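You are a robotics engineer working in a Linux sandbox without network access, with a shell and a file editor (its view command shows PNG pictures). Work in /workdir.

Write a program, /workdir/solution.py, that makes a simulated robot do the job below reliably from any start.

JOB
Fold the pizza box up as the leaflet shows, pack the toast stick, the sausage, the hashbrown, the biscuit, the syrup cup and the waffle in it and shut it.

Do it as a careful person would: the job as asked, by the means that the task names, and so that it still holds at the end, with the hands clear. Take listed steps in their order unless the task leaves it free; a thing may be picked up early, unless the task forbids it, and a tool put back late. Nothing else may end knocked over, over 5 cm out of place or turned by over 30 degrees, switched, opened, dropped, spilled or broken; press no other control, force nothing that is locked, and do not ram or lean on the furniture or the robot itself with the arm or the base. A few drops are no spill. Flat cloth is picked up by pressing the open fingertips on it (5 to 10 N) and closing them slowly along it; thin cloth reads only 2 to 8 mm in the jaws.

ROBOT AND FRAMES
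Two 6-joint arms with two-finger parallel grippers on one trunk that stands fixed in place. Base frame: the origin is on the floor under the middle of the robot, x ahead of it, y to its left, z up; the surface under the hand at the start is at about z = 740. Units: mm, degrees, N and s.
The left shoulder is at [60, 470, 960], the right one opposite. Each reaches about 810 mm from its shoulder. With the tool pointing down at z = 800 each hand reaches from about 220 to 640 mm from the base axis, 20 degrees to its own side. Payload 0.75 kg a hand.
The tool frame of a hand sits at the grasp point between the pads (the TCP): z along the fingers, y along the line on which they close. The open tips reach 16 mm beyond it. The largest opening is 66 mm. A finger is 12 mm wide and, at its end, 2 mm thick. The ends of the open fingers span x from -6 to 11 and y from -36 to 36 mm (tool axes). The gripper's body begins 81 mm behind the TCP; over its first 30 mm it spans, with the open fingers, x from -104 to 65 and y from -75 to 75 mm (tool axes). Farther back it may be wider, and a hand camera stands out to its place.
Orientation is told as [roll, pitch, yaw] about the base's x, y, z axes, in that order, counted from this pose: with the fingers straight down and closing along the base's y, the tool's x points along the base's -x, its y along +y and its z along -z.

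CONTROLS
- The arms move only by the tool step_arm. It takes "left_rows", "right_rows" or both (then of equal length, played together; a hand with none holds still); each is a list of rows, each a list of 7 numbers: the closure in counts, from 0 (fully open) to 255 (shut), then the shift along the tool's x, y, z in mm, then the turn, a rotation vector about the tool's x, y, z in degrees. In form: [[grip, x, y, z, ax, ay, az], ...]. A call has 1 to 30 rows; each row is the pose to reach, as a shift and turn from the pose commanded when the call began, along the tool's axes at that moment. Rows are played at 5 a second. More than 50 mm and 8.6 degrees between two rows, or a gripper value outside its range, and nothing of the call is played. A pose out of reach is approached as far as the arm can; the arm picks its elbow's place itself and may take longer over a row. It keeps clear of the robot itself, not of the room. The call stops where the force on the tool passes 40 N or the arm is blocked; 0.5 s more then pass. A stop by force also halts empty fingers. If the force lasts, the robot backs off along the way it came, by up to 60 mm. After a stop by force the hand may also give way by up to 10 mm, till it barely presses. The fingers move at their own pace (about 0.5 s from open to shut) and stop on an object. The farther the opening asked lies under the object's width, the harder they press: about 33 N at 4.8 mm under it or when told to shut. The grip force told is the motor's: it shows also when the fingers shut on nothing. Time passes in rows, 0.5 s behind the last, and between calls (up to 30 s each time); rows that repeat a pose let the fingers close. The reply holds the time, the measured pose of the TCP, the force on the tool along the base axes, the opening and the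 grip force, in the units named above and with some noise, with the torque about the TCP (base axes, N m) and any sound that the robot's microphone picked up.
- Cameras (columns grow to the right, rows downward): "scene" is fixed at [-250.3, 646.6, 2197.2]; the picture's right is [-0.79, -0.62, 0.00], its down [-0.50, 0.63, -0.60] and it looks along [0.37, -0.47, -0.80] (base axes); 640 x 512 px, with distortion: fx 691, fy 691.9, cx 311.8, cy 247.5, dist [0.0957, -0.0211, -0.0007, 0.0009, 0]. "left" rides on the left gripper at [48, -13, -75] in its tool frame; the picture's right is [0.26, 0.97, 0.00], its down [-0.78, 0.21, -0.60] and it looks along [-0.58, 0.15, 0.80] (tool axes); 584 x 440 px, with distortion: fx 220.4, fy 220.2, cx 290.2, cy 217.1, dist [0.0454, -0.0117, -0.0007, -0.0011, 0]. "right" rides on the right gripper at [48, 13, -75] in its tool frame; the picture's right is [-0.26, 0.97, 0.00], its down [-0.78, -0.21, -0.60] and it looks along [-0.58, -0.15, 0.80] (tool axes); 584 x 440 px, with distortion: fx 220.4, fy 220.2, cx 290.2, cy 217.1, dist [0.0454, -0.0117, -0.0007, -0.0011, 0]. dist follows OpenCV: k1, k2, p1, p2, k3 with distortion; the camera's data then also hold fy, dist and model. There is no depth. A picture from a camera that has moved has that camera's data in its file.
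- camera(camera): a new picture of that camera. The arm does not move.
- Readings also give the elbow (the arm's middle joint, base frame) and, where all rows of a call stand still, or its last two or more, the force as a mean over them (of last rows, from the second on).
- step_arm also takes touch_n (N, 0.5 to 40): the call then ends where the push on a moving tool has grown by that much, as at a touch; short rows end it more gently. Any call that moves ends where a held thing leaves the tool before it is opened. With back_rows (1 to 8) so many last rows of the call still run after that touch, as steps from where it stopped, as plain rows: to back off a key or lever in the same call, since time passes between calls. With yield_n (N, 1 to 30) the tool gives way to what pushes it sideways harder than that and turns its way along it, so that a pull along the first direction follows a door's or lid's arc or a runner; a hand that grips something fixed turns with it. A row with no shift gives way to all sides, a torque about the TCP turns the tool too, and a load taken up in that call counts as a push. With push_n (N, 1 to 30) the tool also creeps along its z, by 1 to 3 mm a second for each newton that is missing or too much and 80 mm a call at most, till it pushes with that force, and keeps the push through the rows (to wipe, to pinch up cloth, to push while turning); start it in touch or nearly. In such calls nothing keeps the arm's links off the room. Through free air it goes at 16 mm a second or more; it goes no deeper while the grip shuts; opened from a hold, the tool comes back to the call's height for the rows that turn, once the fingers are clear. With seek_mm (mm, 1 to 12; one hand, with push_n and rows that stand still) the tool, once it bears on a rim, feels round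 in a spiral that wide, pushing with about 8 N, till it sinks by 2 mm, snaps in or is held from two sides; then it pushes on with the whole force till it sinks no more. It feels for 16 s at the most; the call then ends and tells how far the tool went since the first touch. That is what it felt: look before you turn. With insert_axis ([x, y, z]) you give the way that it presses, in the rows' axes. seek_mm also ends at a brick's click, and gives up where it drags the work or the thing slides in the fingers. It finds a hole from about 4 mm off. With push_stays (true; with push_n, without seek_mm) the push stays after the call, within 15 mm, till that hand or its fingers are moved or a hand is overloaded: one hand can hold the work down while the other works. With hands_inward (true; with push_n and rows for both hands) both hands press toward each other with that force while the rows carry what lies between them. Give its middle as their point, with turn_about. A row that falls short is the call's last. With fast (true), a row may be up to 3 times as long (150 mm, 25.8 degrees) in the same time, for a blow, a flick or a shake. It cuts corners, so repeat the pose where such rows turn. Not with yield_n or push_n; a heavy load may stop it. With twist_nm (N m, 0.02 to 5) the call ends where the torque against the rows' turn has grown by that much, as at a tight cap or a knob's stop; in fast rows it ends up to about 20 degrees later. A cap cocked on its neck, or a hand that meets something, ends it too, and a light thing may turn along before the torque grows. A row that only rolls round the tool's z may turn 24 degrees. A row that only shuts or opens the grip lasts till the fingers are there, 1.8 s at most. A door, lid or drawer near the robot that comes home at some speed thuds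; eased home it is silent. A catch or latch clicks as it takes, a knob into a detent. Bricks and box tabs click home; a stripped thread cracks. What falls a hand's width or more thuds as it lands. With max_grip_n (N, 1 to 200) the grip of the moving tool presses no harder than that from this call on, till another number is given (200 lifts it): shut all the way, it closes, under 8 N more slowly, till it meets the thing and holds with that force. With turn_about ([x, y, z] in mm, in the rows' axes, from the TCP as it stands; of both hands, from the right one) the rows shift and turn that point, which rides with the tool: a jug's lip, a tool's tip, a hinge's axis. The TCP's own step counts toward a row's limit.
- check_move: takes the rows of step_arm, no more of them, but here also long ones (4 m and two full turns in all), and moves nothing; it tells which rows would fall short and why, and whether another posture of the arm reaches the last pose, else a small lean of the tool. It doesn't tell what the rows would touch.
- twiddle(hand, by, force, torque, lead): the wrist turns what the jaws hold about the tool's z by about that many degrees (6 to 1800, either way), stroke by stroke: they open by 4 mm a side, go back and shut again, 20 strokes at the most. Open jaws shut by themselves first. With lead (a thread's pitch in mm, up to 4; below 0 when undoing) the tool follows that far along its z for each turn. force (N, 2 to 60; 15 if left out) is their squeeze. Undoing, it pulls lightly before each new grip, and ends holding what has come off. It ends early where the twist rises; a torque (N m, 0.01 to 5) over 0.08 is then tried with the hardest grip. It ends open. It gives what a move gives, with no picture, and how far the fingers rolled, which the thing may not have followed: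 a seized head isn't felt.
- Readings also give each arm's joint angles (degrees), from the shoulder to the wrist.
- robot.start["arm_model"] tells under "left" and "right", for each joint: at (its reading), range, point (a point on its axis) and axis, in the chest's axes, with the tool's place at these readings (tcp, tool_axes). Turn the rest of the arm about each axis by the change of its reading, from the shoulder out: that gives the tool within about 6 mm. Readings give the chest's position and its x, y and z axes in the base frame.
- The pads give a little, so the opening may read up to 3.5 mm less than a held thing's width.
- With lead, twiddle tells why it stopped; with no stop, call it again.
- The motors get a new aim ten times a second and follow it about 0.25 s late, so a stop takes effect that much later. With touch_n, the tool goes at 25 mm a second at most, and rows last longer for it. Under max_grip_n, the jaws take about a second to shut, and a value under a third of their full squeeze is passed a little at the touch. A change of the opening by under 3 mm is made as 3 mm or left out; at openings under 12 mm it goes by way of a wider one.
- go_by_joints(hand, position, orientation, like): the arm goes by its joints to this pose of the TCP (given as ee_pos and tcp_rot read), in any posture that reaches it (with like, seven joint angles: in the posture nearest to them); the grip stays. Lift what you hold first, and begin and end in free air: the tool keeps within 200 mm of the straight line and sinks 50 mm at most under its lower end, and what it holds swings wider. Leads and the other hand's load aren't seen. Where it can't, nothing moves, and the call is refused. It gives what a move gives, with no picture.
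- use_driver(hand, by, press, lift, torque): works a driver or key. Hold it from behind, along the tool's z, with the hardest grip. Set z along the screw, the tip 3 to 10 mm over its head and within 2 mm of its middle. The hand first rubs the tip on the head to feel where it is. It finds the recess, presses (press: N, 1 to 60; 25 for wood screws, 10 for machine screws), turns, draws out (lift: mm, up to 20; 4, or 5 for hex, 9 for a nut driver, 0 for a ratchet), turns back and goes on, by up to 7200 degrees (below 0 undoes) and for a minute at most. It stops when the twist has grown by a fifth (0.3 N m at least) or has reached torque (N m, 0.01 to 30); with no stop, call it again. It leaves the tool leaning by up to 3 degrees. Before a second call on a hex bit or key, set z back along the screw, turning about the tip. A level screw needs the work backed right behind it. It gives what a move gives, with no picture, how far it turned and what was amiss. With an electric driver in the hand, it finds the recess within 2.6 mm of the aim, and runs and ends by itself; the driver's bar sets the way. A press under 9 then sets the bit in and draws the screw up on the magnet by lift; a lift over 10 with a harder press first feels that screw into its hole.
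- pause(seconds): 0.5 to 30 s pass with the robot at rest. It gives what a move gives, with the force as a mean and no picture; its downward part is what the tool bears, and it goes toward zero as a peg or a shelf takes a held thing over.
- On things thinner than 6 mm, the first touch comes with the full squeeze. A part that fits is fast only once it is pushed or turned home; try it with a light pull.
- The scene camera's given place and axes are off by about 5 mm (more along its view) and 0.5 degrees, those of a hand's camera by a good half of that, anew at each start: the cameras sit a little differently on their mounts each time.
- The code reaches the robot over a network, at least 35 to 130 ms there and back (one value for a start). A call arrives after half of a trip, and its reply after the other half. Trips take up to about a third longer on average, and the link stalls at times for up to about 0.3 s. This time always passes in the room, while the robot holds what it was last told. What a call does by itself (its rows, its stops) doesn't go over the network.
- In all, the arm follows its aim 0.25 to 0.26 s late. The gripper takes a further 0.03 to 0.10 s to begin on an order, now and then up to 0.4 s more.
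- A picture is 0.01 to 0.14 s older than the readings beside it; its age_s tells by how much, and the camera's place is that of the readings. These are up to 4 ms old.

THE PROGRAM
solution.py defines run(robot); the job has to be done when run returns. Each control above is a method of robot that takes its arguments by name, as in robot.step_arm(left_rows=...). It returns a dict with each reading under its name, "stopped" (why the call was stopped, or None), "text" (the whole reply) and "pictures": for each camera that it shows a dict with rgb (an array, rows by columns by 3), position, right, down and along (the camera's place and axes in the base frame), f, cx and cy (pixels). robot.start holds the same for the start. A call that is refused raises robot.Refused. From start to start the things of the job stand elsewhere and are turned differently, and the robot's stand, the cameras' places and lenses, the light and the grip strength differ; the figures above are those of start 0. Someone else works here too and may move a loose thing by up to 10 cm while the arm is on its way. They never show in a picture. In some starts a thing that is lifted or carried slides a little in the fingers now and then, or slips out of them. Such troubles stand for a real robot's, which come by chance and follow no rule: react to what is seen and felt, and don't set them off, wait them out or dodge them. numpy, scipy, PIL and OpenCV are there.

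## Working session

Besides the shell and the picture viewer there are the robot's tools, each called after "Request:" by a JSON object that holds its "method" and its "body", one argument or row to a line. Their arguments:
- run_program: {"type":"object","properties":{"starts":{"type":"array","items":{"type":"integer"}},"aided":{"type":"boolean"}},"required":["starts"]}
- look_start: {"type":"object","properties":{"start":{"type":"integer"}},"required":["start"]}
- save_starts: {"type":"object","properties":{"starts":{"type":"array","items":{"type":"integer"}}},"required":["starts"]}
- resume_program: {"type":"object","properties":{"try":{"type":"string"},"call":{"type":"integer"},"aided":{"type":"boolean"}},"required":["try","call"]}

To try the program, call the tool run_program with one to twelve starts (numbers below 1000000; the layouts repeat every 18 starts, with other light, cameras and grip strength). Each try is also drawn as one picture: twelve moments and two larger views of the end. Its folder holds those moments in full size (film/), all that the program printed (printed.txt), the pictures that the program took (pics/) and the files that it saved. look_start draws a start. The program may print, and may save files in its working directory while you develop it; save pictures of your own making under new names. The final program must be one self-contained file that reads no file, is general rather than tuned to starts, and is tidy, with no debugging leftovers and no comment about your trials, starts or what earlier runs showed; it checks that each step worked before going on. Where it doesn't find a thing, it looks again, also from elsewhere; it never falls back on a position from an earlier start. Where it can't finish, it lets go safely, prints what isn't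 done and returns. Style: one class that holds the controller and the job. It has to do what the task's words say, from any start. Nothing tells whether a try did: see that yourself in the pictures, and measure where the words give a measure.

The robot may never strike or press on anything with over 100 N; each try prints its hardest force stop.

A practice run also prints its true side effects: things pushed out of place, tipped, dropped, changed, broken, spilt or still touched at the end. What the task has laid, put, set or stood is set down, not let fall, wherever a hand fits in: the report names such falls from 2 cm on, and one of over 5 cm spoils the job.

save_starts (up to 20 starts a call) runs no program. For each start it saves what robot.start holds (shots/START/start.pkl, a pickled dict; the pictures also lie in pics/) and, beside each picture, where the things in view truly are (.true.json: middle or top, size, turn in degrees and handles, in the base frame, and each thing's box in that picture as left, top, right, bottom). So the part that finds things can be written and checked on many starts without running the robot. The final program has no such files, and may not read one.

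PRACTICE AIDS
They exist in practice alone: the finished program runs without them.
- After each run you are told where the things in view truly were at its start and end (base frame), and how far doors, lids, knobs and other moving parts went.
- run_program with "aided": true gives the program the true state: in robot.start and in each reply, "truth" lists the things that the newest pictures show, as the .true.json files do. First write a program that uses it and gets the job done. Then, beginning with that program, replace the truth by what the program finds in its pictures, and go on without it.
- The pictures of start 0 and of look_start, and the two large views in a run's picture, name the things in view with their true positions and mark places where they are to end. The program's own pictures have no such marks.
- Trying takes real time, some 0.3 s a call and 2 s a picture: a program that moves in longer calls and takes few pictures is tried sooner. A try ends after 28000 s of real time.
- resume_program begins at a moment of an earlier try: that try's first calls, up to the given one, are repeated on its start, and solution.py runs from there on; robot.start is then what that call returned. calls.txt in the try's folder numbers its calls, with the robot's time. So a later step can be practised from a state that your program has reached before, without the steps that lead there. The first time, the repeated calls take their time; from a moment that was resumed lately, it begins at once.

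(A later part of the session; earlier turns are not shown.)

Request:
{"method": "run_program", "body": {
  "starts": [234,235,236,242,243,247,248,255,259,262,264,268],
  "aided": true
}}

```text
start 234: the program ran to its end; ended at 2040 s after 893 calls; force stops 1, the hardest at 40 N; side effects: waffle was let fall 4 cm into its place; picture: runs/079_start234/film.png
truly, at the start (base frame, mm): pizza box middle [384.0, -298.0, 741.0], turned 172.0 degrees; toast stick middle [312.0, 92.0, 762.0], turned -100.0 degrees; pizza box inside top [384.0, -300.0, 743.0], turned 172.0 degrees; sausage middle [373.0, 90.0, 762.0], turned -105.0 degrees; hashbrown middle [459.0, 108.0, 760.0], turned -14.0 degrees; biscuit middle [440.0, 20.0, 764.0], turned -102.0 degrees; syrup cup middle [552.0, 89.0, 763.0], turned -102.0 degrees; waffle middle [526.0, 2.0, 760.0], turned -99.0 degrees; serving board middle [425.0, 69.0, 746.0], turned -102.0 degrees; pizza box front wall middle [403.0, -172.0, 741.0], turned to -0.0 degrees (shut 90.0, open 0.0); pizza box wall top middle [408.0, -142.0, 741.0], turned to -0.0 degrees (shut 90.0, open 0.0); pizza box right front ear middle [281.0, -154.0, 741.0], turned to -0.0 degrees (shut 90.0, open 0.0); pizza box inner wall middle [412.0, -113.0, 741.0], turned to 0.0 degrees (shut 90.0, open 0.0); pizza box right side middle [263.0, -280.0, 741.0], turned to 0.0 degrees (shut 90.0, open 0.0); pizza box left front ear middle [525.0, -190.0, 741.0], turned to -0.0 degrees (shut 90.0, open 0.0); pizza box left side middle [506.0, -316.0, 741.0], turned to 0.0 degrees (shut 90.0, open 0.0)
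truly, at the end (base frame, mm): pizza box middle [345.0, -139.0, 741.0], turned -176.0 degrees; toast stick middle [297.0, -184.0, 753.0], turned -86.0 degrees; pizza box inside top [345.0, -140.0, 743.0], turned -176.0 degrees; sausage middle [336.0, -189.0, 753.0], turned -86.0 degrees; hashbrown middle [391.0, -186.0, 751.0], turned 93.0 degrees; biscuit middle [284.0, -88.0, 755.0], turned -22.0 degrees; syrup cup middle [344.0, -121.0, 754.0], turned -141.0 degrees; waffle middle [398.0, -95.0, 751.0], turned -177.0 degrees; pizza box wall top middle [339.0, -40.0, 795.0], turned to 80.5 degrees (shut 90.0, open 0.0); pizza box inner wall middle [339.0, -44.0, 770.0], turned to 98.6 degrees (shut 90.0, open 0.0); pizza box front wall middle [338.0, -37.0, 768.0], turned to 89.5 degrees (shut 90.0, open 0.0); pizza box right side middle [248.0, -145.0, 768.0], turned to 88.7 degrees (shut 90.0, open 0.0); pizza box lid flap middle [357.0, -343.0, 966.0], turned to 69.6 degrees (shut 90.0, open 0.0); pizza box right lid wing middle [266.0, -308.0, 874.0], turned to 97.7 degrees (shut 90.0, open 0.0); pizza box left side middle [441.0, -133.0, 768.0], turned to 89.3 degrees (shut 90.0, open 0.0); pizza box lid middle [356.0, -321.0, 862.0], turned to 28.9 degrees (shut 90.0, open 0.0)
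truly, parts that move: pizza box front wall turns from 90 (shut) to 0 (open) degrees: -0 at the start, -0.9 to 90.5 on the way, 89.5 at the end; pizza box wall top turns from 90 (shut) to 0 (open) degrees: -0 at the start, -0.1 to 82.7 on the way, 80.5 at the end; pizza box right front ear turns from 90 (shut) to 0 (open) degrees: -0 at the start, -20.8 to 145 on the way, 89.6 at the end; pizza box inner wall turns from 90 (shut) to 0 (open) degrees: 0 at the start, -0.1 to 131.4 on the way, 98.6 at the end; pizza box right side turns from 90 (shut) to 0 (open) degrees: 0 at the start, 0 to 145.2 on the way, 88.7 at the end; pizza box left front ear turns from 90 (shut) to 0 (open) degrees: -0 at the start, -12.5 to 144.3 on the way, 89.6 at the end; pizza box left side turns from 90 (shut) to 0 (open) degrees: 0 at the start, 0 to 142 on the way, 89.3 at the end; pizza box lid flap turns from 90 (shut) to 0 (open) degrees: 0 at the start, 0 to 136.2 on the way, 69.6 at the end
Stopped because the box isn't where it was. Not done: packing the foods, shutting the lid.

start 235: the program ran to its end; ended at 2327 s after 989 calls; force stops 2, the hardest at 40 N; side effects: none; picture: runs/079_start235/film.png
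truly, at the start (base frame, mm): pizza box middle [410.0, -128.0, 741.0], turned 153.0 degrees; toast stick middle [383.0, 187.0, 762.0], turned 5.0 degrees; pizza box inside top [410.0, -129.0, 743.0], turned 153.0 degrees; sausage middle [370.0, 247.0, 762.0], turned 0.0 degrees; hashbrown middle [331.0, 325.0, 760.0], turned 91.0 degrees; biscuit middle [421.0, 329.0, 764.0], turned 3.0 degrees; syrup cup middle [326.0, 420.0, 763.0], turned 3.0 degrees; waffle middle [416.0, 416.0, 760.0], turned 6.0 degrees; pizza box right front ear middle [360.0, 42.0, 741.0], turned to -0.0 degrees (shut 90.0, open 0.0); pizza box right side middle [301.0, -71.0, 741.0], turned to 0.0 degrees (shut 90.0, open 0.0); pizza box front wall middle [469.0, -14.0, 741.0], turned to -0.0 degrees (shut 90.0, open 0.0); pizza box wall top middle [483.0, 13.0, 741.0], turned to -0.0 degrees (shut 90.0, open 0.0); pizza box inner wall middle [496.0, 39.0, 741.0], turned to 0.0 degrees (shut 90.0, open 0.0); pizza box right back ear middle [243.0, -185.0, 741.0], turned to 0.0 degrees (shut 90.0, open 0.0); serving board middle [377.0, 302.0, 746.0], turned 3.0 degrees; pizza box back wall middle [352.0, -242.0, 741.0], turned to -0.0 degrees (shut 90.0, open 0.0)
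truly, at the end (base frame, mm): 
truly, parts that move: pizza box right front ear turns from 90 (shut) to 0 (open) degrees: -0 at the start, -8.1 to 143.9 on the way, 89.6 at the end; pizza box right side turns from 90 (shut) to 0 (open) degrees: 0 at the start, 0 to 138.6 on the way, 89.5 at the end; pizza box front wall turns from 90 (shut) to 0 (open) degrees: -0 at the start, -0.2 to 90.5 on the way, 89.6 at the end; pizza box wall top turns from 90 (shut) to 0 (open) degrees: -0 at the start, -0.1 to 82.4 on the way, 80 at the end; pizza box inner wall turns from 90 (shut) to 0 (open) degrees: 0 at the start, -0.1 to 123.7 on the way, 99.1 at the end; pizza box right back ear turns from 90 (shut) to 0 (open) degrees: 0 at the start, -8.1 to 157.1 on the way, 89.6 at the end; pizza box back wall turns from 90 (shut) to 0 (open) degrees: -0 at the start, -0.2 to 90.6 on the way, 89.5 at the end; pizza box left lid wing turns from 90 (shut) to 0 (open) degrees: 0 at the start, 0 to 159.7 on the way, 95.2 at the end
Stopped because the lid doesn't stay shut. Not done: shutting the lid.

start 236: the program ran to its end; ended at 2274 s after 982 calls; force stops 1, the hardest at 40 N; side effects: waffle was let fall 3 cm into its place; picture: runs/079_start236/film.png
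truly, at the start (base frame, mm): pizza box middle [432.0, -237.0, 741.0], turned 166.0 degrees; toast stick middle [558.0, 60.0, 762.0], turned 71.0 degrees; pizza box inside top [432.0, -238.0, 743.0], turned 166.0 degrees; sausage middle [499.0, 72.0, 762.0], turned 66.0 degrees; hashbrown middle [412.0, 68.0, 760.0], turned 157.0 degrees; biscuit middle [444.0, 152.0, 764.0], turned 69.0 degrees; syrup cup middle [323.0, 102.0, 763.0], turned 69.0 degrees; waffle middle [362.0, 183.0, 760.0], turned 72.0 degrees; pizza box right front ear middle [343.0, -83.0, 741.0], turned to -0.0 degrees (shut 90.0, open 0.0); pizza box right side middle [313.0, -207.0, 741.0], turned to 0.0 degrees (shut 90.0, open 0.0); pizza box front wall middle [463.0, -112.0, 741.0], turned to -0.0 degrees (shut 90.0, open 0.0); pizza box wall top middle [470.0, -83.0, 741.0], turned to -0.0 degrees (shut 90.0, open 0.0); pizza box inner wall middle [477.0, -55.0, 741.0], turned to 0.0 degrees (shut 90.0, open 0.0); serving board middle [451.0, 101.0, 746.0], turned 69.0 degrees; pizza box right back ear middle [282.0, -331.0, 741.0], turned to 0.0 degrees (shut 90.0, open 0.0); pizza box back wall middle [401.0, -361.0, 741.0], turned to -0.0 degrees (shut 90.0, open 0.0)
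truly, at the end (base frame, mm): 
truly, parts that move: pizza box right front ear turns from 90 (shut) to 0 (open) degrees: -0 at the start, -27.9 to 144.2 on the way, 89.6 at the end; pizza box right side turns from 90 (shut) to 0 (open) degrees: 0 at the start, 0 to 147.9 on the way, 88.8 at the end; pizza box front wall turns from 90 (shut) to 0 (open) degrees: -0 at the start, -0.2 to 90.7 on the way, 89.6 at the end; pizza box wall top turns from 90 (shut) to 0 (open) degrees: -0 at the start, -1 to 81 on the way, 79.1 at the end; pizza box inner wall turns from 90 (shut) to 0 (open) degrees: 0 at the start, 0 to 127.4 on the way, 100 at the end; pizza box right back ear turns from 90 (shut) to 0 (open) degrees: 0 at the start, -27.9 to 158.5 on the way, 89.6 at the end; pizza box back wall turns from 90 (shut) to 0 (open) degrees: -0 at the start, -0.6 to 90.6 on the way, 89.6 at the end; pizza box lid flap turns from 90 (shut) to 0 (open) degrees: 0 at the start, 0 to 126.8 on the way, 87.8 at the end
The box is folded, packed and shut.

start 242: the program ran to its end; ended at 2080 s after 863 calls; force stops 3, the hardest at 40 N; side effects: none; picture: runs/079_start242/film.png
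truly, at the start (base frame, mm): pizza box middle [347.0, -325.0, 741.0], turned -166.0 degrees; toast stick middle [320.0, -27.0, 762.0], turned -24.0 degrees; pizza box inside top [347.0, -327.0, 743.0], turned -166.0 degrees; sausage middle [338.0, 32.0, 762.0], turned -29.0 degrees; hashbrown middle [342.0, 119.0, 760.0], turned 62.0 degrees; biscuit middle [423.0, 79.0, 764.0], turned -26.0 degrees; syrup cup middle [384.0, 204.0, 763.0], turned -26.0 degrees; waffle middle [461.0, 157.0, 760.0], turned -23.0 degrees; serving board middle [371.0, 77.0, 746.0], turned -26.0 degrees; pizza box left front ear middle [436.0, -172.0, 741.0], turned to -0.0 degrees (shut 90.0, open 0.0); pizza box front wall middle [316.0, -201.0, 741.0], turned to -0.0 degrees (shut 90.0, open 0.0); pizza box wall top middle [309.0, -172.0, 741.0], turned to -0.0 degrees (shut 90.0, open 0.0); pizza box inner wall middle [302.0, -143.0, 741.0], turned to 0.0 degrees (shut 90.0, open 0.0); pizza box left side middle [467.0, -295.0, 741.0], turned to 0.0 degrees (shut 90.0, open 0.0); pizza box right front ear middle [197.0, -231.0, 741.0], turned to -0.0 degrees (shut 90.0, open 0.0); pizza box right side middle [227.0, -355.0, 741.0], turned to 0.0 degrees (shut 90.0, open 0.0)
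truly, at the end (base frame, mm): pizza box middle [382.0, -204.0, 741.0], turned -174.0 degrees; toast stick middle [335.0, -250.0, 753.0], turned -85.0 degrees; pizza box inside top [382.0, -206.0, 743.0], turned -174.0 degrees; sausage middle [375.0, -255.0, 753.0], turned -84.0 degrees; hashbrown middle [432.0, -242.0, 751.0], turned -82.0 degrees; biscuit middle [322.0, -152.0, 755.0], turned 39.0 degrees; syrup cup middle [375.0, -179.0, 754.0], turned -76.0 degrees; waffle middle [426.0, -158.0, 751.0], turned 6.0 degrees; pizza box wall top middle [371.0, -106.0, 795.0], turned to 79.1 degrees (shut 90.0, open 0.0); pizza box right front ear middle [304.0, -114.0, 769.0], turned to 89.6 degrees (shut 90.0, open 0.0); pizza box front wall middle [371.0, -103.0, 768.0], turned to 89.6 degrees (shut 90.0, open 0.0); pizza box inner wall middle [372.0, -110.0, 770.0], turned to 100.0 degrees (shut 90.0, open 0.0); pizza box right side middle [285.0, -215.0, 768.0], turned to 88.7 degrees (shut 90.0, open 0.0); serving board middle [371.0, 79.0, 746.0], turned -26.0 degrees; pizza box left side middle [478.0, -194.0, 768.0], turned to 88.8 degrees (shut 90.0, open 0.0); pizza box right lid wing middle [310.0, -374.0, 875.0], turned to 95.5 degrees (shut 90.0, open 0.0)
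truly, parts that move: pizza box left front ear turns from 90 (shut) to 0 (open) degrees: -0 at the start, -15.8 to 143.8 on the way, 89.6 at the end; pizza box front wall turns from 90 (shut) to 0 (open) degrees: -0 at the start, -0.2 to 90.5 on the way, 89.6 at the end; pizza box wall top turns from 90 (shut) to 0 (open) degrees: -0 at the start, -0 to 80.2 on the way, 79.1 at the end; pizza box inner wall turns from 90 (shut) to 0 (open) degrees: 0 at the start, -0.1 to 131.9 on the way, 100 at the end; pizza box left side turns from 90 (shut) to 0 (open) degrees: 0 at the start, 0 to 143.3 on the way, 88.8 at the end; pizza box right front ear turns from 90 (shut) to 0 (open) degrees: -0 at the start, -27.8 to 146.7 on the way, 89.6 at the end; pizza box right side turns from 90 (shut) to 0 (open) degrees: 0 at the start, 0 to 148 on the way, 88.7 at the end; pizza box lid flap turns from 90 (shut) to 0 (open) degrees: 0 at the start, 0 to 139.4 on the way, 70.5 at the end
Stopped because the box isn't where it was. Not done: packing the foods, shutting the lid.

start 243: the program ran to its end; ended at 2276 s after 994 calls; force stops 7, the hardest at 40 N; side effects: waffle was let fall 4 cm into its place; picture: runs/079_start243/film.png
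truly, at the start (base frame, mm): pizza box middle [427.0, -320.0, 741.0], turned 157.0 degrees; toast stick middle [315.0, 9.0, 762.0], turned -4.0 degrees; pizza box inside top [427.0, -322.0, 743.0], turned 157.0 degrees; sausage middle [311.0, 70.0, 762.0], turned -9.0 degrees; hashbrown middle [285.0, 153.0, 760.0], turned 82.0 degrees; biscuit middle [374.0, 144.0, 764.0], turned -6.0 degrees; syrup cup middle [295.0, 248.0, 763.0], turned -6.0 degrees; waffle middle [384.0, 230.0, 760.0], turned -3.0 degrees; pizza box right front ear middle [365.0, -154.0, 741.0], turned to -0.0 degrees (shut 90.0, open 0.0); pizza box right side middle [314.0, -271.0, 741.0], turned to 0.0 degrees (shut 90.0, open 0.0); pizza box front wall middle [478.0, -202.0, 741.0], turned to -0.0 degrees (shut 90.0, open 0.0); pizza box wall top middle [490.0, -175.0, 741.0], turned to -0.0 degrees (shut 90.0, open 0.0); pizza box inner wall middle [502.0, -148.0, 741.0], turned to 0.0 degrees (shut 90.0, open 0.0); serving board middle [327.0, 123.0, 746.0], turned -6.0 degrees; pizza box left front ear middle [591.0, -252.0, 741.0], turned to -0.0 degrees (shut 90.0, open 0.0); pizza box right back ear middle [264.0, -388.0, 741.0], turned to 0.0 degrees (shut 90.0, open 0.0)
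truly, at the end (base frame, mm): pizza box middle [391.0, -137.0, 741.0], turned -176.0 degrees; toast stick middle [342.0, -178.0, 753.0], turned -86.0 degrees; pizza box inside top [391.0, -139.0, 743.0], turned -176.0 degrees; sausage middle [383.0, -186.0, 753.0], turned -86.0 degrees; hashbrown middle [438.0, -183.0, 751.0], turned -86.0 degrees; biscuit middle [335.0, -85.0, 755.0], turned 73.0 degrees; syrup cup middle [381.0, -120.0, 754.0], turned -138.0 degrees; waffle middle [439.0, -88.0, 751.0], turned 4.0 degrees; pizza box wall top middle [384.0, -39.0, 795.0], turned to 79.3 degrees (shut 90.0, open 0.0); pizza box inner wall middle [385.0, -43.0, 770.0], turned to 99.7 degrees (shut 90.0, open 0.0); pizza box front wall middle [384.0, -36.0, 768.0], turned to 89.6 degrees (shut 90.0, open 0.0); pizza box right side middle [295.0, -144.0, 768.0], turned to 89.2 degrees (shut 90.0, open 0.0); pizza box left side middle [487.0, -131.0, 768.0], turned to 91.4 degrees (shut 90.0, open 0.0); pizza box right lid wing middle [313.0, -314.0, 870.0], turned to 93.1 degrees (shut 90.0, open 0.0); pizza box lid flap middle [406.0, -353.0, 961.0], turned to 66.1 degrees (shut 90.0, open 0.0); pizza box right back ear middle [330.0, -237.0, 768.0], turned to 95.7 degrees (shut 90.0, open 0.0)
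truly, parts that move: pizza box right front ear turns from 90 (shut) to 0 (open) degrees: -0 at the start, -27.9 to 142.7 on the way, 89.6 at the end; pizza box right side turns from 90 (shut) to 0 (open) degrees: 0 at the start, 0 to 148.1 on the way, 89.2 at the end; pizza box front wall turns from 90 (shut) to 0 (open) degrees: -0 at the start, -0.2 to 90.5 on the way, 89.6 at the end; pizza box wall top turns from 90 (shut) to 0 (open) degrees: -0 at the start, -0.9 to 81.7 on the way, 79.3 at the end; pizza box inner wall turns from 90 (shut) to 0 (open) degrees: 0 at the start, 0 to 126.3 on the way, 99.7 at the end; pizza box left front ear turns from 90 (shut) to 0 (open) degrees: -0 at the start, -14.3 to 142.8 on the way, 89.6 at the end; pizza box right back ear turns from 90 (shut) to 0 (open) degrees: 0 at the start, -28.3 to 159.9 on the way, 95.7 at the end; pizza box left lid wing turns from 90 (shut) to 0 (open) degrees: 0 at the start, 0 to 158.2 on the way, 94.6 at the end
Stopped because the box isn't where it was. Not done: packing the foods, shutting the lid.

start 247: the program ran to its end; ended at 3401 s after 1637 calls; force stops 1, the hardest at 40 N; side effects: go box lid is still touched; picture: runs/079_start247/film.png
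truly, at the start (base frame, mm): pizza box middle [503.0, -320.0, 741.0], turned 155.0 degrees; toast stick middle [546.0, 15.0, 762.0], turned 19.0 degrees; pizza box inside top [503.0, -321.0, 743.0], turned 155.0 degrees; sausage middle [519.0, 69.0, 762.0], turned 14.0 degrees; hashbrown middle [461.0, 135.0, 760.0], turned 105.0 degrees; biscuit middle [547.0, 162.0, 764.0], turned 17.0 degrees; syrup cup middle [433.0, 226.0, 763.0], turned 17.0 degrees; waffle middle [521.0, 245.0, 760.0], turned 20.0 degrees; serving board middle [512.0, 125.0, 746.0], turned 17.0 degrees; pizza box right front ear middle [446.0, -152.0, 741.0], turned to -0.0 degrees (shut 90.0, open 0.0); pizza box right side middle [392.0, -268.0, 741.0], turned to 0.0 degrees (shut 90.0, open 0.0); pizza box right back ear middle [338.0, -383.0, 741.0], turned to 0.0 degrees (shut 90.0, open 0.0); pizza box front wall middle [558.0, -204.0, 741.0], turned to -0.0 degrees (shut 90.0, open 0.0); pizza box wall top middle [570.0, -177.0, 741.0], turned to -0.0 degrees (shut 90.0, open 0.0); pizza box inner wall middle [583.0, -150.0, 741.0], turned to 0.0 degrees (shut 90.0, open 0.0); pizza box back wall middle [449.0, -436.0, 741.0], turned to -0.0 degrees (shut 90.0, open 0.0)
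truly, at the end (base frame, mm): pizza box middle [369.0, -150.0, 741.0], turned 172.0 degrees; pizza box lid middle [368.0, -157.0, 805.0], turned to 86.0 degrees (shut 90.0, open 0.0); pizza box lid flap middle [381.0, -61.0, 794.0], turned to 91.5 degrees (shut 90.0, open 0.0); pizza box wall top middle [382.0, -52.0, 795.0], turned to 77.2 degrees (shut 90.0, open 0.0); pizza box inner wall middle [382.0, -56.0, 770.0], turned to 101.8 degrees (shut 90.0, open 0.0); pizza box front wall middle [383.0, -49.0, 768.0], turned to 89.6 degrees (shut 90.0, open 0.0); pizza box right lid wing middle [278.0, -139.0, 785.0], turned to 91.2 degrees (shut 90.0, open 0.0); pizza box left side middle [465.0, -163.0, 768.0], turned to 88.7 degrees (shut 90.0, open 0.0); pizza box right side middle [273.0, -136.0, 768.0], turned to 88.6 degrees (shut 90.0, open 0.0); pizza box back wall middle [355.0, -251.0, 768.0], turned to 87.6 degrees (shut 90.0, open 0.0); serving board middle [513.0, 128.0, 746.0], turned 17.0 degrees
truly, parts that move: pizza box right front ear turns from 90 (shut) to 0 (open) degrees: -0 at the start, -23.3 to 143.4 on the way, 89.6 at the end; pizza box right side turns from 90 (shut) to 0 (open) degrees: 0 at the start, 0 to 144.6 on the way, 88.6 at the end; pizza box right back ear turns from 90 (shut) to 0 (open) degrees: 0 at the start, -23.2 to 157.9 on the way, 94.3 at the end; pizza box front wall turns from 90 (shut) to 0 (open) degrees: -0 at the start, -0.2 to 90.5 on the way, 89.6 at the end; pizza box wall top turns from 90 (shut) to 0 (open) degrees: -0 at the start, -0.5 to 80.2 on the way, 77.2 at the end; pizza box inner wall turns from 90 (shut) to 0 (open) degrees: 0 at the start, -0.1 to 130.9 on the way, 101.8 at the end; pizza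 box back wall turns from 90 (shut) to 0 (open) degrees: -0 at the start, -1.2 to 90.6 on the way, 87.6 at the end; pizza box lid flap turns from 90 (shut) to 0 (open) degrees: 0 at the start, 0 to 124.7 on the way, 91.5 at the end
self.reading['time_s'] > 3400: raise TimeoutError
                                      ^^^^^^^^^^^^^^^^^^
TimeoutError

start 248: the program ran to its end; ended at 2531 s after 1078 calls; force stops 1, the hardest at 40 N; side effects: none; picture: runs/079_start248/film.png
truly, at the start (base frame, mm): pizza box middle [505.0, -280.0, 741.0], turned 157.0 degrees; toast stick middle [430.0, 53.0, 762.0], turned -37.0 degrees; pizza box inside top [505.0, -282.0, 743.0], turned 157.0 degrees; sausage middle [460.0, 106.0, 762.0], turned -42.0 degrees; hashbrown middle [484.0, 190.0, 760.0], turned 49.0 degrees; biscuit middle [554.0, 133.0, 764.0], turned -39.0 degrees; syrup cup middle [544.0, 264.0, 763.0], turned -39.0 degrees; waffle middle [608.0, 201.0, 760.0], turned -36.0 degrees; pizza box right side middle [392.0, -232.0, 741.0], turned to 0.0 degrees (shut 90.0, open 0.0); pizza box right front ear middle [442.0, -115.0, 741.0], turned to -0.0 degrees (shut 90.0, open 0.0); pizza box right back ear middle [342.0, -350.0, 741.0], turned to 0.0 degrees (shut 90.0, open 0.0); pizza box front wall middle [555.0, -162.0, 741.0], turned to -0.0 degrees (shut 90.0, open 0.0); pizza box wall top middle [567.0, -135.0, 741.0], turned to -0.0 degrees (shut 90.0, open 0.0); pizza box inner wall middle [579.0, -108.0, 741.0], turned to 0.0 degrees (shut 90.0, open 0.0); pizza box back wall middle [455.0, -398.0, 741.0], turned to -0.0 degrees (shut 90.0, open 0.0); serving board middle [503.0, 142.0, 746.0], turned -39.0 degrees
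truly, at the end (base frame, mm): 
truly, parts that move: pizza box right side turns from 90 (shut) to 0 (open) degrees: 0 at the start, 0 to 147.9 on the way, 89.4 at the end; pizza box right front ear turns from 90 (shut) to 0 (open) degrees: -0 at the start, -32.3 to 144.5 on the way, 89.6 at the end; pizza box right back ear turns from 90 (shut) to 0 (open) degrees: 0 at the start, -32.2 to 159.4 on the way, 94.3 at the end; pizza box front wall turns from 90 (shut) to 0 (open) degrees: -0 at the start, -0.2 to 90.6 on the way, 89.6 at the end; pizza box wall top turns from 90 (shut) to 0 (open) degrees: -0 at the start, -0.1 to 80.3 on the way, 78.1 at the end; pizza box inner wall turns from 90 (shut) to 0 (open) degrees: 0 at the start, -0.1 to 140.6 on the way, 100.9 at the end; pizza box back wall turns from 90 (shut) to 0 (open) degrees: -0 at the start, -0.5 to 90.6 on the way, 88 at the end; pizza box lid flap turns from 90 (shut) to 0 (open) degrees: 0 at the start, 0 to 125.8 on the way, 86.8 at the end
The box is folded, packed and shut.

start 255: the program ran to its end; ended at 2258 s after 1007 calls; force stops 2, the hardest at 45 N; side effects: waffle was let fall 4 cm into its place; picture: runs/079_start255/film.png
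truly, at the start (base frame, mm): pizza box middle [350.0, -251.0, 741.0], turned -167.0 degrees; toast stick middle [305.0, 97.0, 762.0], turned -37.0 degrees; pizza box inside top [351.0, -253.0, 743.0], turned -167.0 degrees; sausage middle [335.0, 150.0, 762.0], turned -42.0 degrees; hashbrown middle [358.0, 235.0, 760.0], turned 49.0 degrees; biscuit middle [428.0, 178.0, 764.0], turned -39.0 degrees; syrup cup middle [417.0, 309.0, 763.0], turned -39.0 degrees; waffle middle [482.0, 246.0, 760.0], turned -36.0 degrees; pizza box front wall middle [321.0, -126.0, 741.0], turned to -0.0 degrees (shut 90.0, open 0.0); pizza box wall top middle [315.0, -97.0, 741.0], turned to -0.0 degrees (shut 90.0, open 0.0); pizza box inner wall middle [308.0, -68.0, 741.0], turned to -0.0 degrees (shut 90.0, open 0.0); serving board middle [377.0, 187.0, 746.0], turned -39.0 degrees; pizza box left front ear middle [441.0, -99.0, 741.0], turned to -0.0 degrees (shut 90.0, open 0.0); pizza box right front ear middle [202.0, -155.0, 741.0], turned to -0.0 degrees (shut 90.0, open 0.0); pizza box left side middle [470.0, -223.0, 741.0], turned to 0.0 degrees (shut 90.0, open 0.0); pizza box right side middle [230.0, -279.0, 741.0], turned to 0.0 degrees (shut 90.0, open 0.0)
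truly, at the end (base frame, mm): pizza box middle [386.0, -99.0, 741.0], turned -175.0 degrees; toast stick middle [338.0, -145.0, 753.0], turned 96.0 degrees; pizza box inside top [386.0, -101.0, 743.0], turned -175.0 degrees; sausage middle [379.0, -151.0, 753.0], turned -85.0 degrees; hashbrown middle [435.0, -148.0, 751.0], turned -85.0 degrees; biscuit middle [326.0, -50.0, 755.0], turned -76.0 degrees; syrup cup middle [383.0, -79.0, 754.0], turned -47.0 degrees; waffle middle [436.0, -48.0, 751.0], turned 2.0 degrees; pizza box wall top middle [378.0, -1.0, 795.0], turned to 78.2 degrees (shut 90.0, open 0.0); pizza box inner wall middle [378.0, -5.0, 770.0], turned to 100.9 degrees (shut 90.0, open 0.0); pizza box front wall middle [378.0, 2.0, 768.0], turned to 89.6 degrees (shut 90.0, open 0.0); pizza box lid flap middle [403.0, -305.0, 964.0], turned to 70.5 degrees (shut 90.0, open 0.0); pizza box right side middle [290.0, -107.0, 768.0], turned to 89.1 degrees (shut 90.0, open 0.0); pizza box right lid wing middle [309.0, -272.0, 872.0], turned to 92.0 degrees (shut 90.0, open 0.0); pizza box left side middle [483.0, -91.0, 768.0], turned to 88.7 degrees (shut 90.0, open 0.0); pizza box lid middle [402.0, -282.0, 860.0], turned to 31.0 degrees (shut 90.0, open 0.0)
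truly, parts that move: pizza box front wall turns from 90 (shut) to 0 (open) degrees: -0 at the start, -2.9 to 90.5 on the way, 89.6 at the end; pizza box wall top turns from 90 (shut) to 0 (open) degrees: -0 at the start, -5.6 to 80.5 on the way, 78.2 at the end; pizza box inner wall turns from 90 (shut) to 0 (open) degrees: -0 at the start, -0 to 136.5 on the way, 100.9 at the end; pizza box left front ear turns from 90 (shut) to 0 (open) degrees: -0 at the start, -14.9 to 140.5 on the way, 89.6 at the end; pizza box right front ear turns from 90 (shut) to 0 (open) degrees: -0 at the start, -22.9 to 144.3 on the way, 89.6 at the end; pizza box left side turns from 90 (shut) to 0 (open) degrees: 0 at the start, 0 to 143.2 on the way, 88.7 at the end; pizza box right side turns from 90 (shut) to 0 (open) degrees: 0 at the start, 0 to 144.5 on the way, 89.1 at the end; pizza box lid flap turns from 90 (shut) to 0 (open) degrees: 0 at the start, 0 to 133.3 on the way, 70.5 at the end
Stopped because the box isn't where it was. Not done: packing the foods, shutting the lid.

start 259: the program ran to its end; ended at 2104 s after 925 calls; force stops 0; side effects: none; picture: runs/079_start259/film.png
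truly, at the start (base frame, mm): pizza box middle [388.0, -264.0, 741.0], turned -169.0 degrees; toast stick middle [285.0, 131.0, 762.0], turned -76.0 degrees; pizza box inside top [388.0, -266.0, 743.0], turned -169.0 degrees; sausage middle [342.0, 153.0, 762.0], turned -81.0 degrees; hashbrown middle [413.0, 203.0, 760.0], turned 10.0 degrees; biscuit middle [432.0, 115.0, 764.0], turned -78.0 degrees; syrup cup middle [506.0, 223.0, 763.0], turned -78.0 degrees; waffle middle [517.0, 133.0, 760.0], turned -75.0 degrees; serving board middle [398.0, 154.0, 746.0], turned -78.0 degrees; pizza box front wall middle [363.0, -138.0, 741.0], turned to -0.0 degrees (shut 90.0, open 0.0); pizza box wall top middle [358.0, -109.0, 741.0], turned to -0.0 degrees (shut 90.0, open 0.0); pizza box inner wall middle [352.0, -80.0, 741.0], turned to 0.0 degrees (shut 90.0, open 0.0); pizza box left front ear middle [484.0, -116.0, 741.0], turned to -0.0 degrees (shut 90.0, open 0.0); pizza box right front ear middle [243.0, -162.0, 741.0], turned to -0.0 degrees (shut 90.0, open 0.0); pizza box left side middle [509.0, -241.0, 741.0], turned to 0.0 degrees (shut 90.0, open 0.0); pizza box right side middle [267.0, -287.0, 741.0], turned to 0.0 degrees (shut 90.0, open 0.0)
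truly, at the end (base frame, mm): 
truly, parts that move: pizza box front wall turns from 90 (shut) to 0 (open) degrees: -0 at the start, -0.4 to 90.5 on the way, 89.6 at the end; pizza box wall top turns from 90 (shut) to 0 (open) degrees: -0 at the start, -0 to 82.3 on the way, 79.6 at the end; pizza box inner wall turns from 90 (shut) to 0 (open) degrees: 0 at the start, 0 to 132.4 on the way, 99.5 at the end; pizza box left front ear turns from 90 (shut) to 0 (open) degrees: -0 at the start, -15.8 to 141.8 on the way, 89.6 at the end; pizza box right front ear turns from 90 (shut) to 0 (open) degrees: -0 at the start, -16.1 to 146.8 on the way, 89.6 at the end; pizza box left side turns from 90 (shut) to 0 (open) degrees: 0 at the start, 0 to 143.3 on the way, 88.7 at the end; pizza box right side turns from 90 (shut) to 0 (open) degrees: 0 at the start, 0 to 143.3 on the way, 89.3 at the end; pizza box lid flap turns from 90 (shut) to 0 (open) degrees: 0 at the start, 0 to 115.6 on the way, 89.2 at the end
The box is folded, packed and shut.

start 262: the program ran to its end; ended at 1044 s after 456 calls; force stops 1, the hardest at 40 N; side effects: none; picture: runs/079_start262/film.png
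truly, at the start (base frame, mm): pizza box middle [387.0, -380.0, 741.0], turned 155.0 degrees; toast stick middle [300.0, 149.0, 762.0], turned -103.0 degrees; pizza box inside top [386.0, -381.0, 743.0], turned 155.0 degrees; sausage middle [360.0, 143.0, 762.0], turned -108.0 degrees; hashbrown middle [447.0, 156.0, 760.0], turned -17.0 degrees; biscuit middle [424.0, 69.0, 764.0], turned -105.0 degrees; syrup cup middle [539.0, 131.0, 763.0], turned -105.0 degrees; waffle middle [508.0, 47.0, 760.0], turned -102.0 degrees; serving board middle [411.0, 119.0, 746.0], turned -105.0 degrees; pizza box right front ear middle [329.0, -212.0, 741.0], turned to -0.0 degrees (shut 90.0, open 0.0); pizza box wall top middle [454.0, -236.0, 741.0], turned to -0.0 degrees (shut 90.0, open 0.0); pizza box inner wall middle [466.0, -210.0, 741.0], turned to 0.0 degrees (shut 90.0, open 0.0); pizza box front wall middle [441.0, -263.0, 741.0], turned to -0.0 degrees (shut 90.0, open 0.0); pizza box right side middle [275.0, -327.0, 741.0], turned to 0.0 degrees (shut 90.0, open 0.0); pizza box left front ear middle [552.0, -316.0, 741.0], turned to -0.0 degrees (shut 90.0, open 0.0); pizza box right back ear middle [221.0, -443.0, 741.0], turned to 0.0 degrees (shut 90.0, open 0.0)
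truly, at the end (base frame, mm): pizza box middle [313.0, -184.0, 741.0], turned 179.0 degrees; toast stick middle [300.0, 149.0, 762.0], turned -103.0 degrees; pizza box inside top [313.0, -185.0, 743.0], turned 179.0 degrees; sausage middle [360.0, 143.0, 762.0], turned -108.0 degrees; hashbrown middle [447.0, 156.0, 760.0], turned -17.0 degrees; biscuit middle [424.0, 69.0, 764.0], turned -105.0 degrees; syrup cup middle [539.0, 131.0, 763.0], turned -105.0 degrees; waffle middle [508.0, 47.0, 760.0], turned -102.0 degrees; pizza box inner wall middle [316.0, -55.0, 809.0], turned to 68.2 degrees (shut 90.0, open 0.0); pizza box left back ear middle [381.0, -288.0, 770.0], turned to 80.0 degrees (shut 90.0, open 0.0); pizza box right back ear middle [242.0, -286.0, 769.0], turned to 79.1 degrees (shut 90.0, open 0.0); pizza box wall top middle [316.0, -44.0, 783.0], turned to 3.5 degrees (shut 90.0, open 0.0); pizza box back wall middle [311.0, -312.0, 741.0], turned to -0.0 degrees (shut 90.0, open 0.0); pizza box front wall middle [316.0, -64.0, 761.0], turned to 47.4 degrees (shut 90.0, open 0.0); pizza box left side middle [412.0, -186.0, 768.0], turned to 86.1 degrees (shut 90.0, open 0.0); pizza box right side middle [216.0, -182.0, 768.0], turned to 87.2 degrees (shut 90.0, open 0.0)
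truly, parts that move: pizza box right front ear turns from 90 (shut) to 0 (open) degrees: -0 at the start, -22.2 to 145.7 on the way, 86.9 at the end; pizza box wall top turns from 90 (shut) to 0 (open) degrees: -0 at the start, -0.1 to 15.8 on the way, 3.5 at the end; pizza box inner wall turns from 90 (shut) to 0 (open) degrees: 0 at the start, -0.2 to 135.3 on the way, 68.2 at the end; pizza box front wall turns from 90 (shut) to 0 (open) degrees: -0 at the start, -0.4 to 89.8 on the way, 47.4 at the end; pizza box right side turns from 90 (shut) to 0 (open) degrees: 0 at the start, 0 to 145.7 on the way, 87.2 at the end; pizza box left front ear turns from 90 (shut) to 0 (open) degrees: -0 at the start, -17.4 to 141.3 on the way, 84.2 at the end; pizza box right back ear turns from 90 (shut) to 0 (open) degrees: 0 at the start, -22.6 to 146.3 on the way, 79.1 at the end; pizza box left lid wing turns from 90 (shut) to 0 (open) degrees: 0 at the start, 0 to 0.2 on the way, 0.2 at the end
Stopped because the left hand doesn't get under the front wall. Not done: folding the front wall, folding the wings and the flap, raising the back wall and the lid, packing the foods, shutting the lid.

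start 264: the program ran to its end; ended at 2677 s after 1221 calls; force stops 1, the hardest at 40 N; side effects: none; picture: runs/079_start264/film.png
truly, at the start (base frame, mm): pizza box middle [543.0, -251.0, 741.0], turned -175.0 degrees; toast stick middle [453.0, 91.0, 762.0], turned -35.0 degrees; pizza box inside top [543.0, -253.0, 743.0], turned -175.0 degrees; sausage middle [481.0, 145.0, 762.0], turned -40.0 degrees; hashbrown middle [501.0, 230.0, 760.0], turned 51.0 degrees; biscuit middle [573.0, 176.0, 764.0], turned -37.0 degrees; syrup cup middle [558.0, 306.0, 763.0], turned -37.0 degrees; waffle middle [625.0, 246.0, 760.0], turned -34.0 degrees; pizza box right front ear middle [410.0, -134.0, 741.0], turned to -0.0 degrees (shut 90.0, open 0.0); pizza box right side middle [420.0, -261.0, 741.0], turned to 0.0 degrees (shut 90.0, open 0.0); pizza box wall top middle [531.0, -94.0, 741.0], turned to -0.0 degrees (shut 90.0, open 0.0); pizza box front wall middle [533.0, -123.0, 741.0], turned to -0.0 degrees (shut 90.0, open 0.0); pizza box inner wall middle [528.0, -64.0, 741.0], turned to -0.0 degrees (shut 90.0, open 0.0); pizza box right back ear middle [431.0, -388.0, 741.0], turned to 0.0 degrees (shut 90.0, open 0.0); pizza box left front ear middle [656.0, -114.0, 741.0], turned to -0.0 degrees (shut 90.0, open 0.0)
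truly, at the end (base frame, mm): pizza box inside top [389.0, -138.0, 743.0], turned -175.0 degrees; pizza box lid middle [389.0, -143.0, 791.0], turned to 94.2 degrees (shut 90.0, open 0.0); pizza box back wall middle [397.0, -238.0, 768.0], turned to 87.8 degrees (shut 90.0, open 0.0); pizza box wall top middle [380.0, -38.0, 795.0], turned to 77.4 degrees (shut 90.0, open 0.0); pizza box left lid wing middle [478.0, -133.0, 770.0], turned to 95.6 degrees (shut 90.0, open 0.0); pizza box left side middle [485.0, -128.0, 768.0], turned to 89.6 degrees (shut 90.0, open 0.0); pizza box right lid wing middle [298.0, -148.0, 770.0], turned to 91.4 degrees (shut 90.0, open 0.0); pizza box right side middle [292.0, -144.0, 768.0], turned to 89.6 degrees (shut 90.0, open 0.0); pizza box inner wall middle [381.0, -41.0, 770.0], turned to 101.6 degrees (shut 90.0, open 0.0); pizza box lid flap middle [381.0, -46.0, 766.0], turned to 85.7 degrees (shut 90.0, open 0.0); pizza box front wall middle [380.0, -34.0, 768.0], turned to 89.6 degrees (shut 90.0, open 0.0)
truly, parts that move: pizza box right front ear turns from 90 (shut) to 0 (open) degrees: -0 at the start, -3.9 to 144.2 on the way, 89.6 at the end; pizza box right side turns from 90 (shut) to 0 (open) degrees: 0 at the start, 0 to 136.5 on the way, 89.6 at the end; pizza box wall top turns from 90 (shut) to 0 (open) degrees: -0 at the start, -0.1 to 80.2 on the way, 77.4 at the end; pizza box front wall turns from 90 (shut) to 0 (open) degrees: -0 at the start, -0.2 to 90.5 on the way, 89.6 at the end; pizza box inner wall turns from 90 (shut) to 0 (open) degrees: -0 at the start, -0.1 to 131.1 on the way, 101.6 at the end; pizza box right back ear turns from 90 (shut) to 0 (open) degrees: 0 at the start, -3.9 to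 160.1 on the way, 89.9 at the end; pizza box left front ear turns from 90 (shut) to 0 (open) degrees: -0 at the start, -8.9 to 142.7 on the way, 89.6 at the end; pizza box lid flap turns from 90 (shut) to 0 (open) degrees: 0 at the start, 0 to 119.9 on the way, 85.7 at the end
Stopped because the box can't be found. Not done: shutting the lid.

start 268: the program ran to its end; ended at 2202 s after 917 calls; force stops 0; side effects: none; picture: runs/079_start268/film.png
truly, at the start (base frame, mm): pizza box middle [391.0, -163.0, 741.0], turned 146.0 degrees; toast stick middle [452.0, 113.0, 762.0], turned 26.0 degrees; pizza box inside top [390.0, -164.0, 743.0], turned 146.0 degrees; sausage middle [419.0, 164.0, 762.0], turned 21.0 degrees; hashbrown middle [355.0, 223.0, 760.0], turned 112.0 degrees; biscuit middle [437.0, 259.0, 764.0], turned 24.0 degrees; syrup cup middle [317.0, 310.0, 763.0], turned 24.0 degrees; waffle middle [402.0, 339.0, 760.0], turned 27.0 degrees; pizza box right side middle [289.0, -94.0, 741.0], turned to 0.0 degrees (shut 90.0, open 0.0); pizza box right front ear middle [361.0, 12.0, 741.0], turned to -0.0 degrees (shut 90.0, open 0.0); pizza box front wall middle [463.0, -56.0, 741.0], turned to -0.0 degrees (shut 90.0, open 0.0); pizza box right back ear middle [218.0, -199.0, 741.0], turned to 0.0 degrees (shut 90.0, open 0.0); pizza box wall top middle [480.0, -32.0, 741.0], turned to -0.0 degrees (shut 90.0, open 0.0); pizza box inner wall middle [496.0, -7.0, 741.0], turned to 0.0 degrees (shut 90.0, open 0.0); pizza box back wall middle [319.0, -269.0, 741.0], turned to -0.0 degrees (shut 90.0, open 0.0); serving board middle [406.0, 218.0, 746.0], turned 24.0 degrees
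truly, at the end (base frame, mm): pizza box middle [405.0, -50.0, 741.0], turned -175.0 degrees; toast stick middle [353.0, -93.0, 753.0], turned -86.0 degrees; pizza box inside top [405.0, -52.0, 743.0], turned -175.0 degrees; sausage middle [398.0, -100.0, 753.0], turned 94.0 degrees; hashbrown middle [453.0, -97.0, 751.0], turned 94.0 degrees; biscuit middle [348.0, 0.0, 755.0], turned -28.0 degrees; syrup cup middle [399.0, -29.0, 754.0], turned 44.0 degrees; waffle middle [451.0, -7.0, 751.0], turned -86.0 degrees; pizza box wall top middle [396.0, 48.0, 795.0], turned to 78.0 degrees (shut 90.0, open 0.0); pizza box lid flap middle [423.0, -257.0, 965.0], turned to 63.9 degrees (shut 90.0, open 0.0); pizza box right lid wing middle [329.0, -224.0, 872.0], turned to 91.4 degrees (shut 90.0, open 0.0); pizza box inner wall middle [396.0, 44.0, 770.0], turned to 101.1 degrees (shut 90.0, open 0.0); pizza box front wall middle [396.0, 51.0, 768.0], turned to 89.6 degrees (shut 90.0, open 0.0); pizza box right side middle [308.0, -59.0, 768.0], turned to 88.6 degrees (shut 90.0, open 0.0); pizza box lid middle [421.0, -233.0, 860.0], turned to 32.1 degrees (shut 90.0, open 0.0); pizza box left lid wing middle [509.0, -208.0, 872.0], turned to 96.0 degrees (shut 90.0, open 0.0)
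truly, parts that move: pizza box right side turns from 90 (shut) to 0 (open) degrees: 0 at the start, 0 to 140.8 on the way, 88.6 at the end; pizza box right front ear turns from 90 (shut) to 0 (open) degrees: -0 at the start, -10.7 to 141.9 on the way, 89.7 at the end; pizza box front wall turns from 90 (shut) to 0 (open) degrees: -0 at the start, -0.2 to 90.5 on the way, 89.6 at the end; pizza box right back ear turns from 90 (shut) to 0 (open) degrees: 0 at the start, -10.8 to 159.6 on the way, 95.1 at the end; pizza box wall top turns from 90 (shut) to 0 (open) degrees: -0 at the start, -0.1 to 80.3 on the way, 78 at the end; pizza box inner wall turns from 90 (shut) to 0 (open) degrees: 0 at the start, -0.2 to 137.3 on the way, 101.1 at the end; pizza box back wall turns from 90 (shut) to 0 (open) degrees: -0 at the start, -0.5 to 35.6 on the way, 34.4 at the end; pizza box left lid wing turns from 90 (shut) to 0 (open) degrees: 0 at the start, 0 to 160.9 on the way, 96 at the end
Stopped because the box isn't where it was. Not done: packing the foods, shutting the lid.
```

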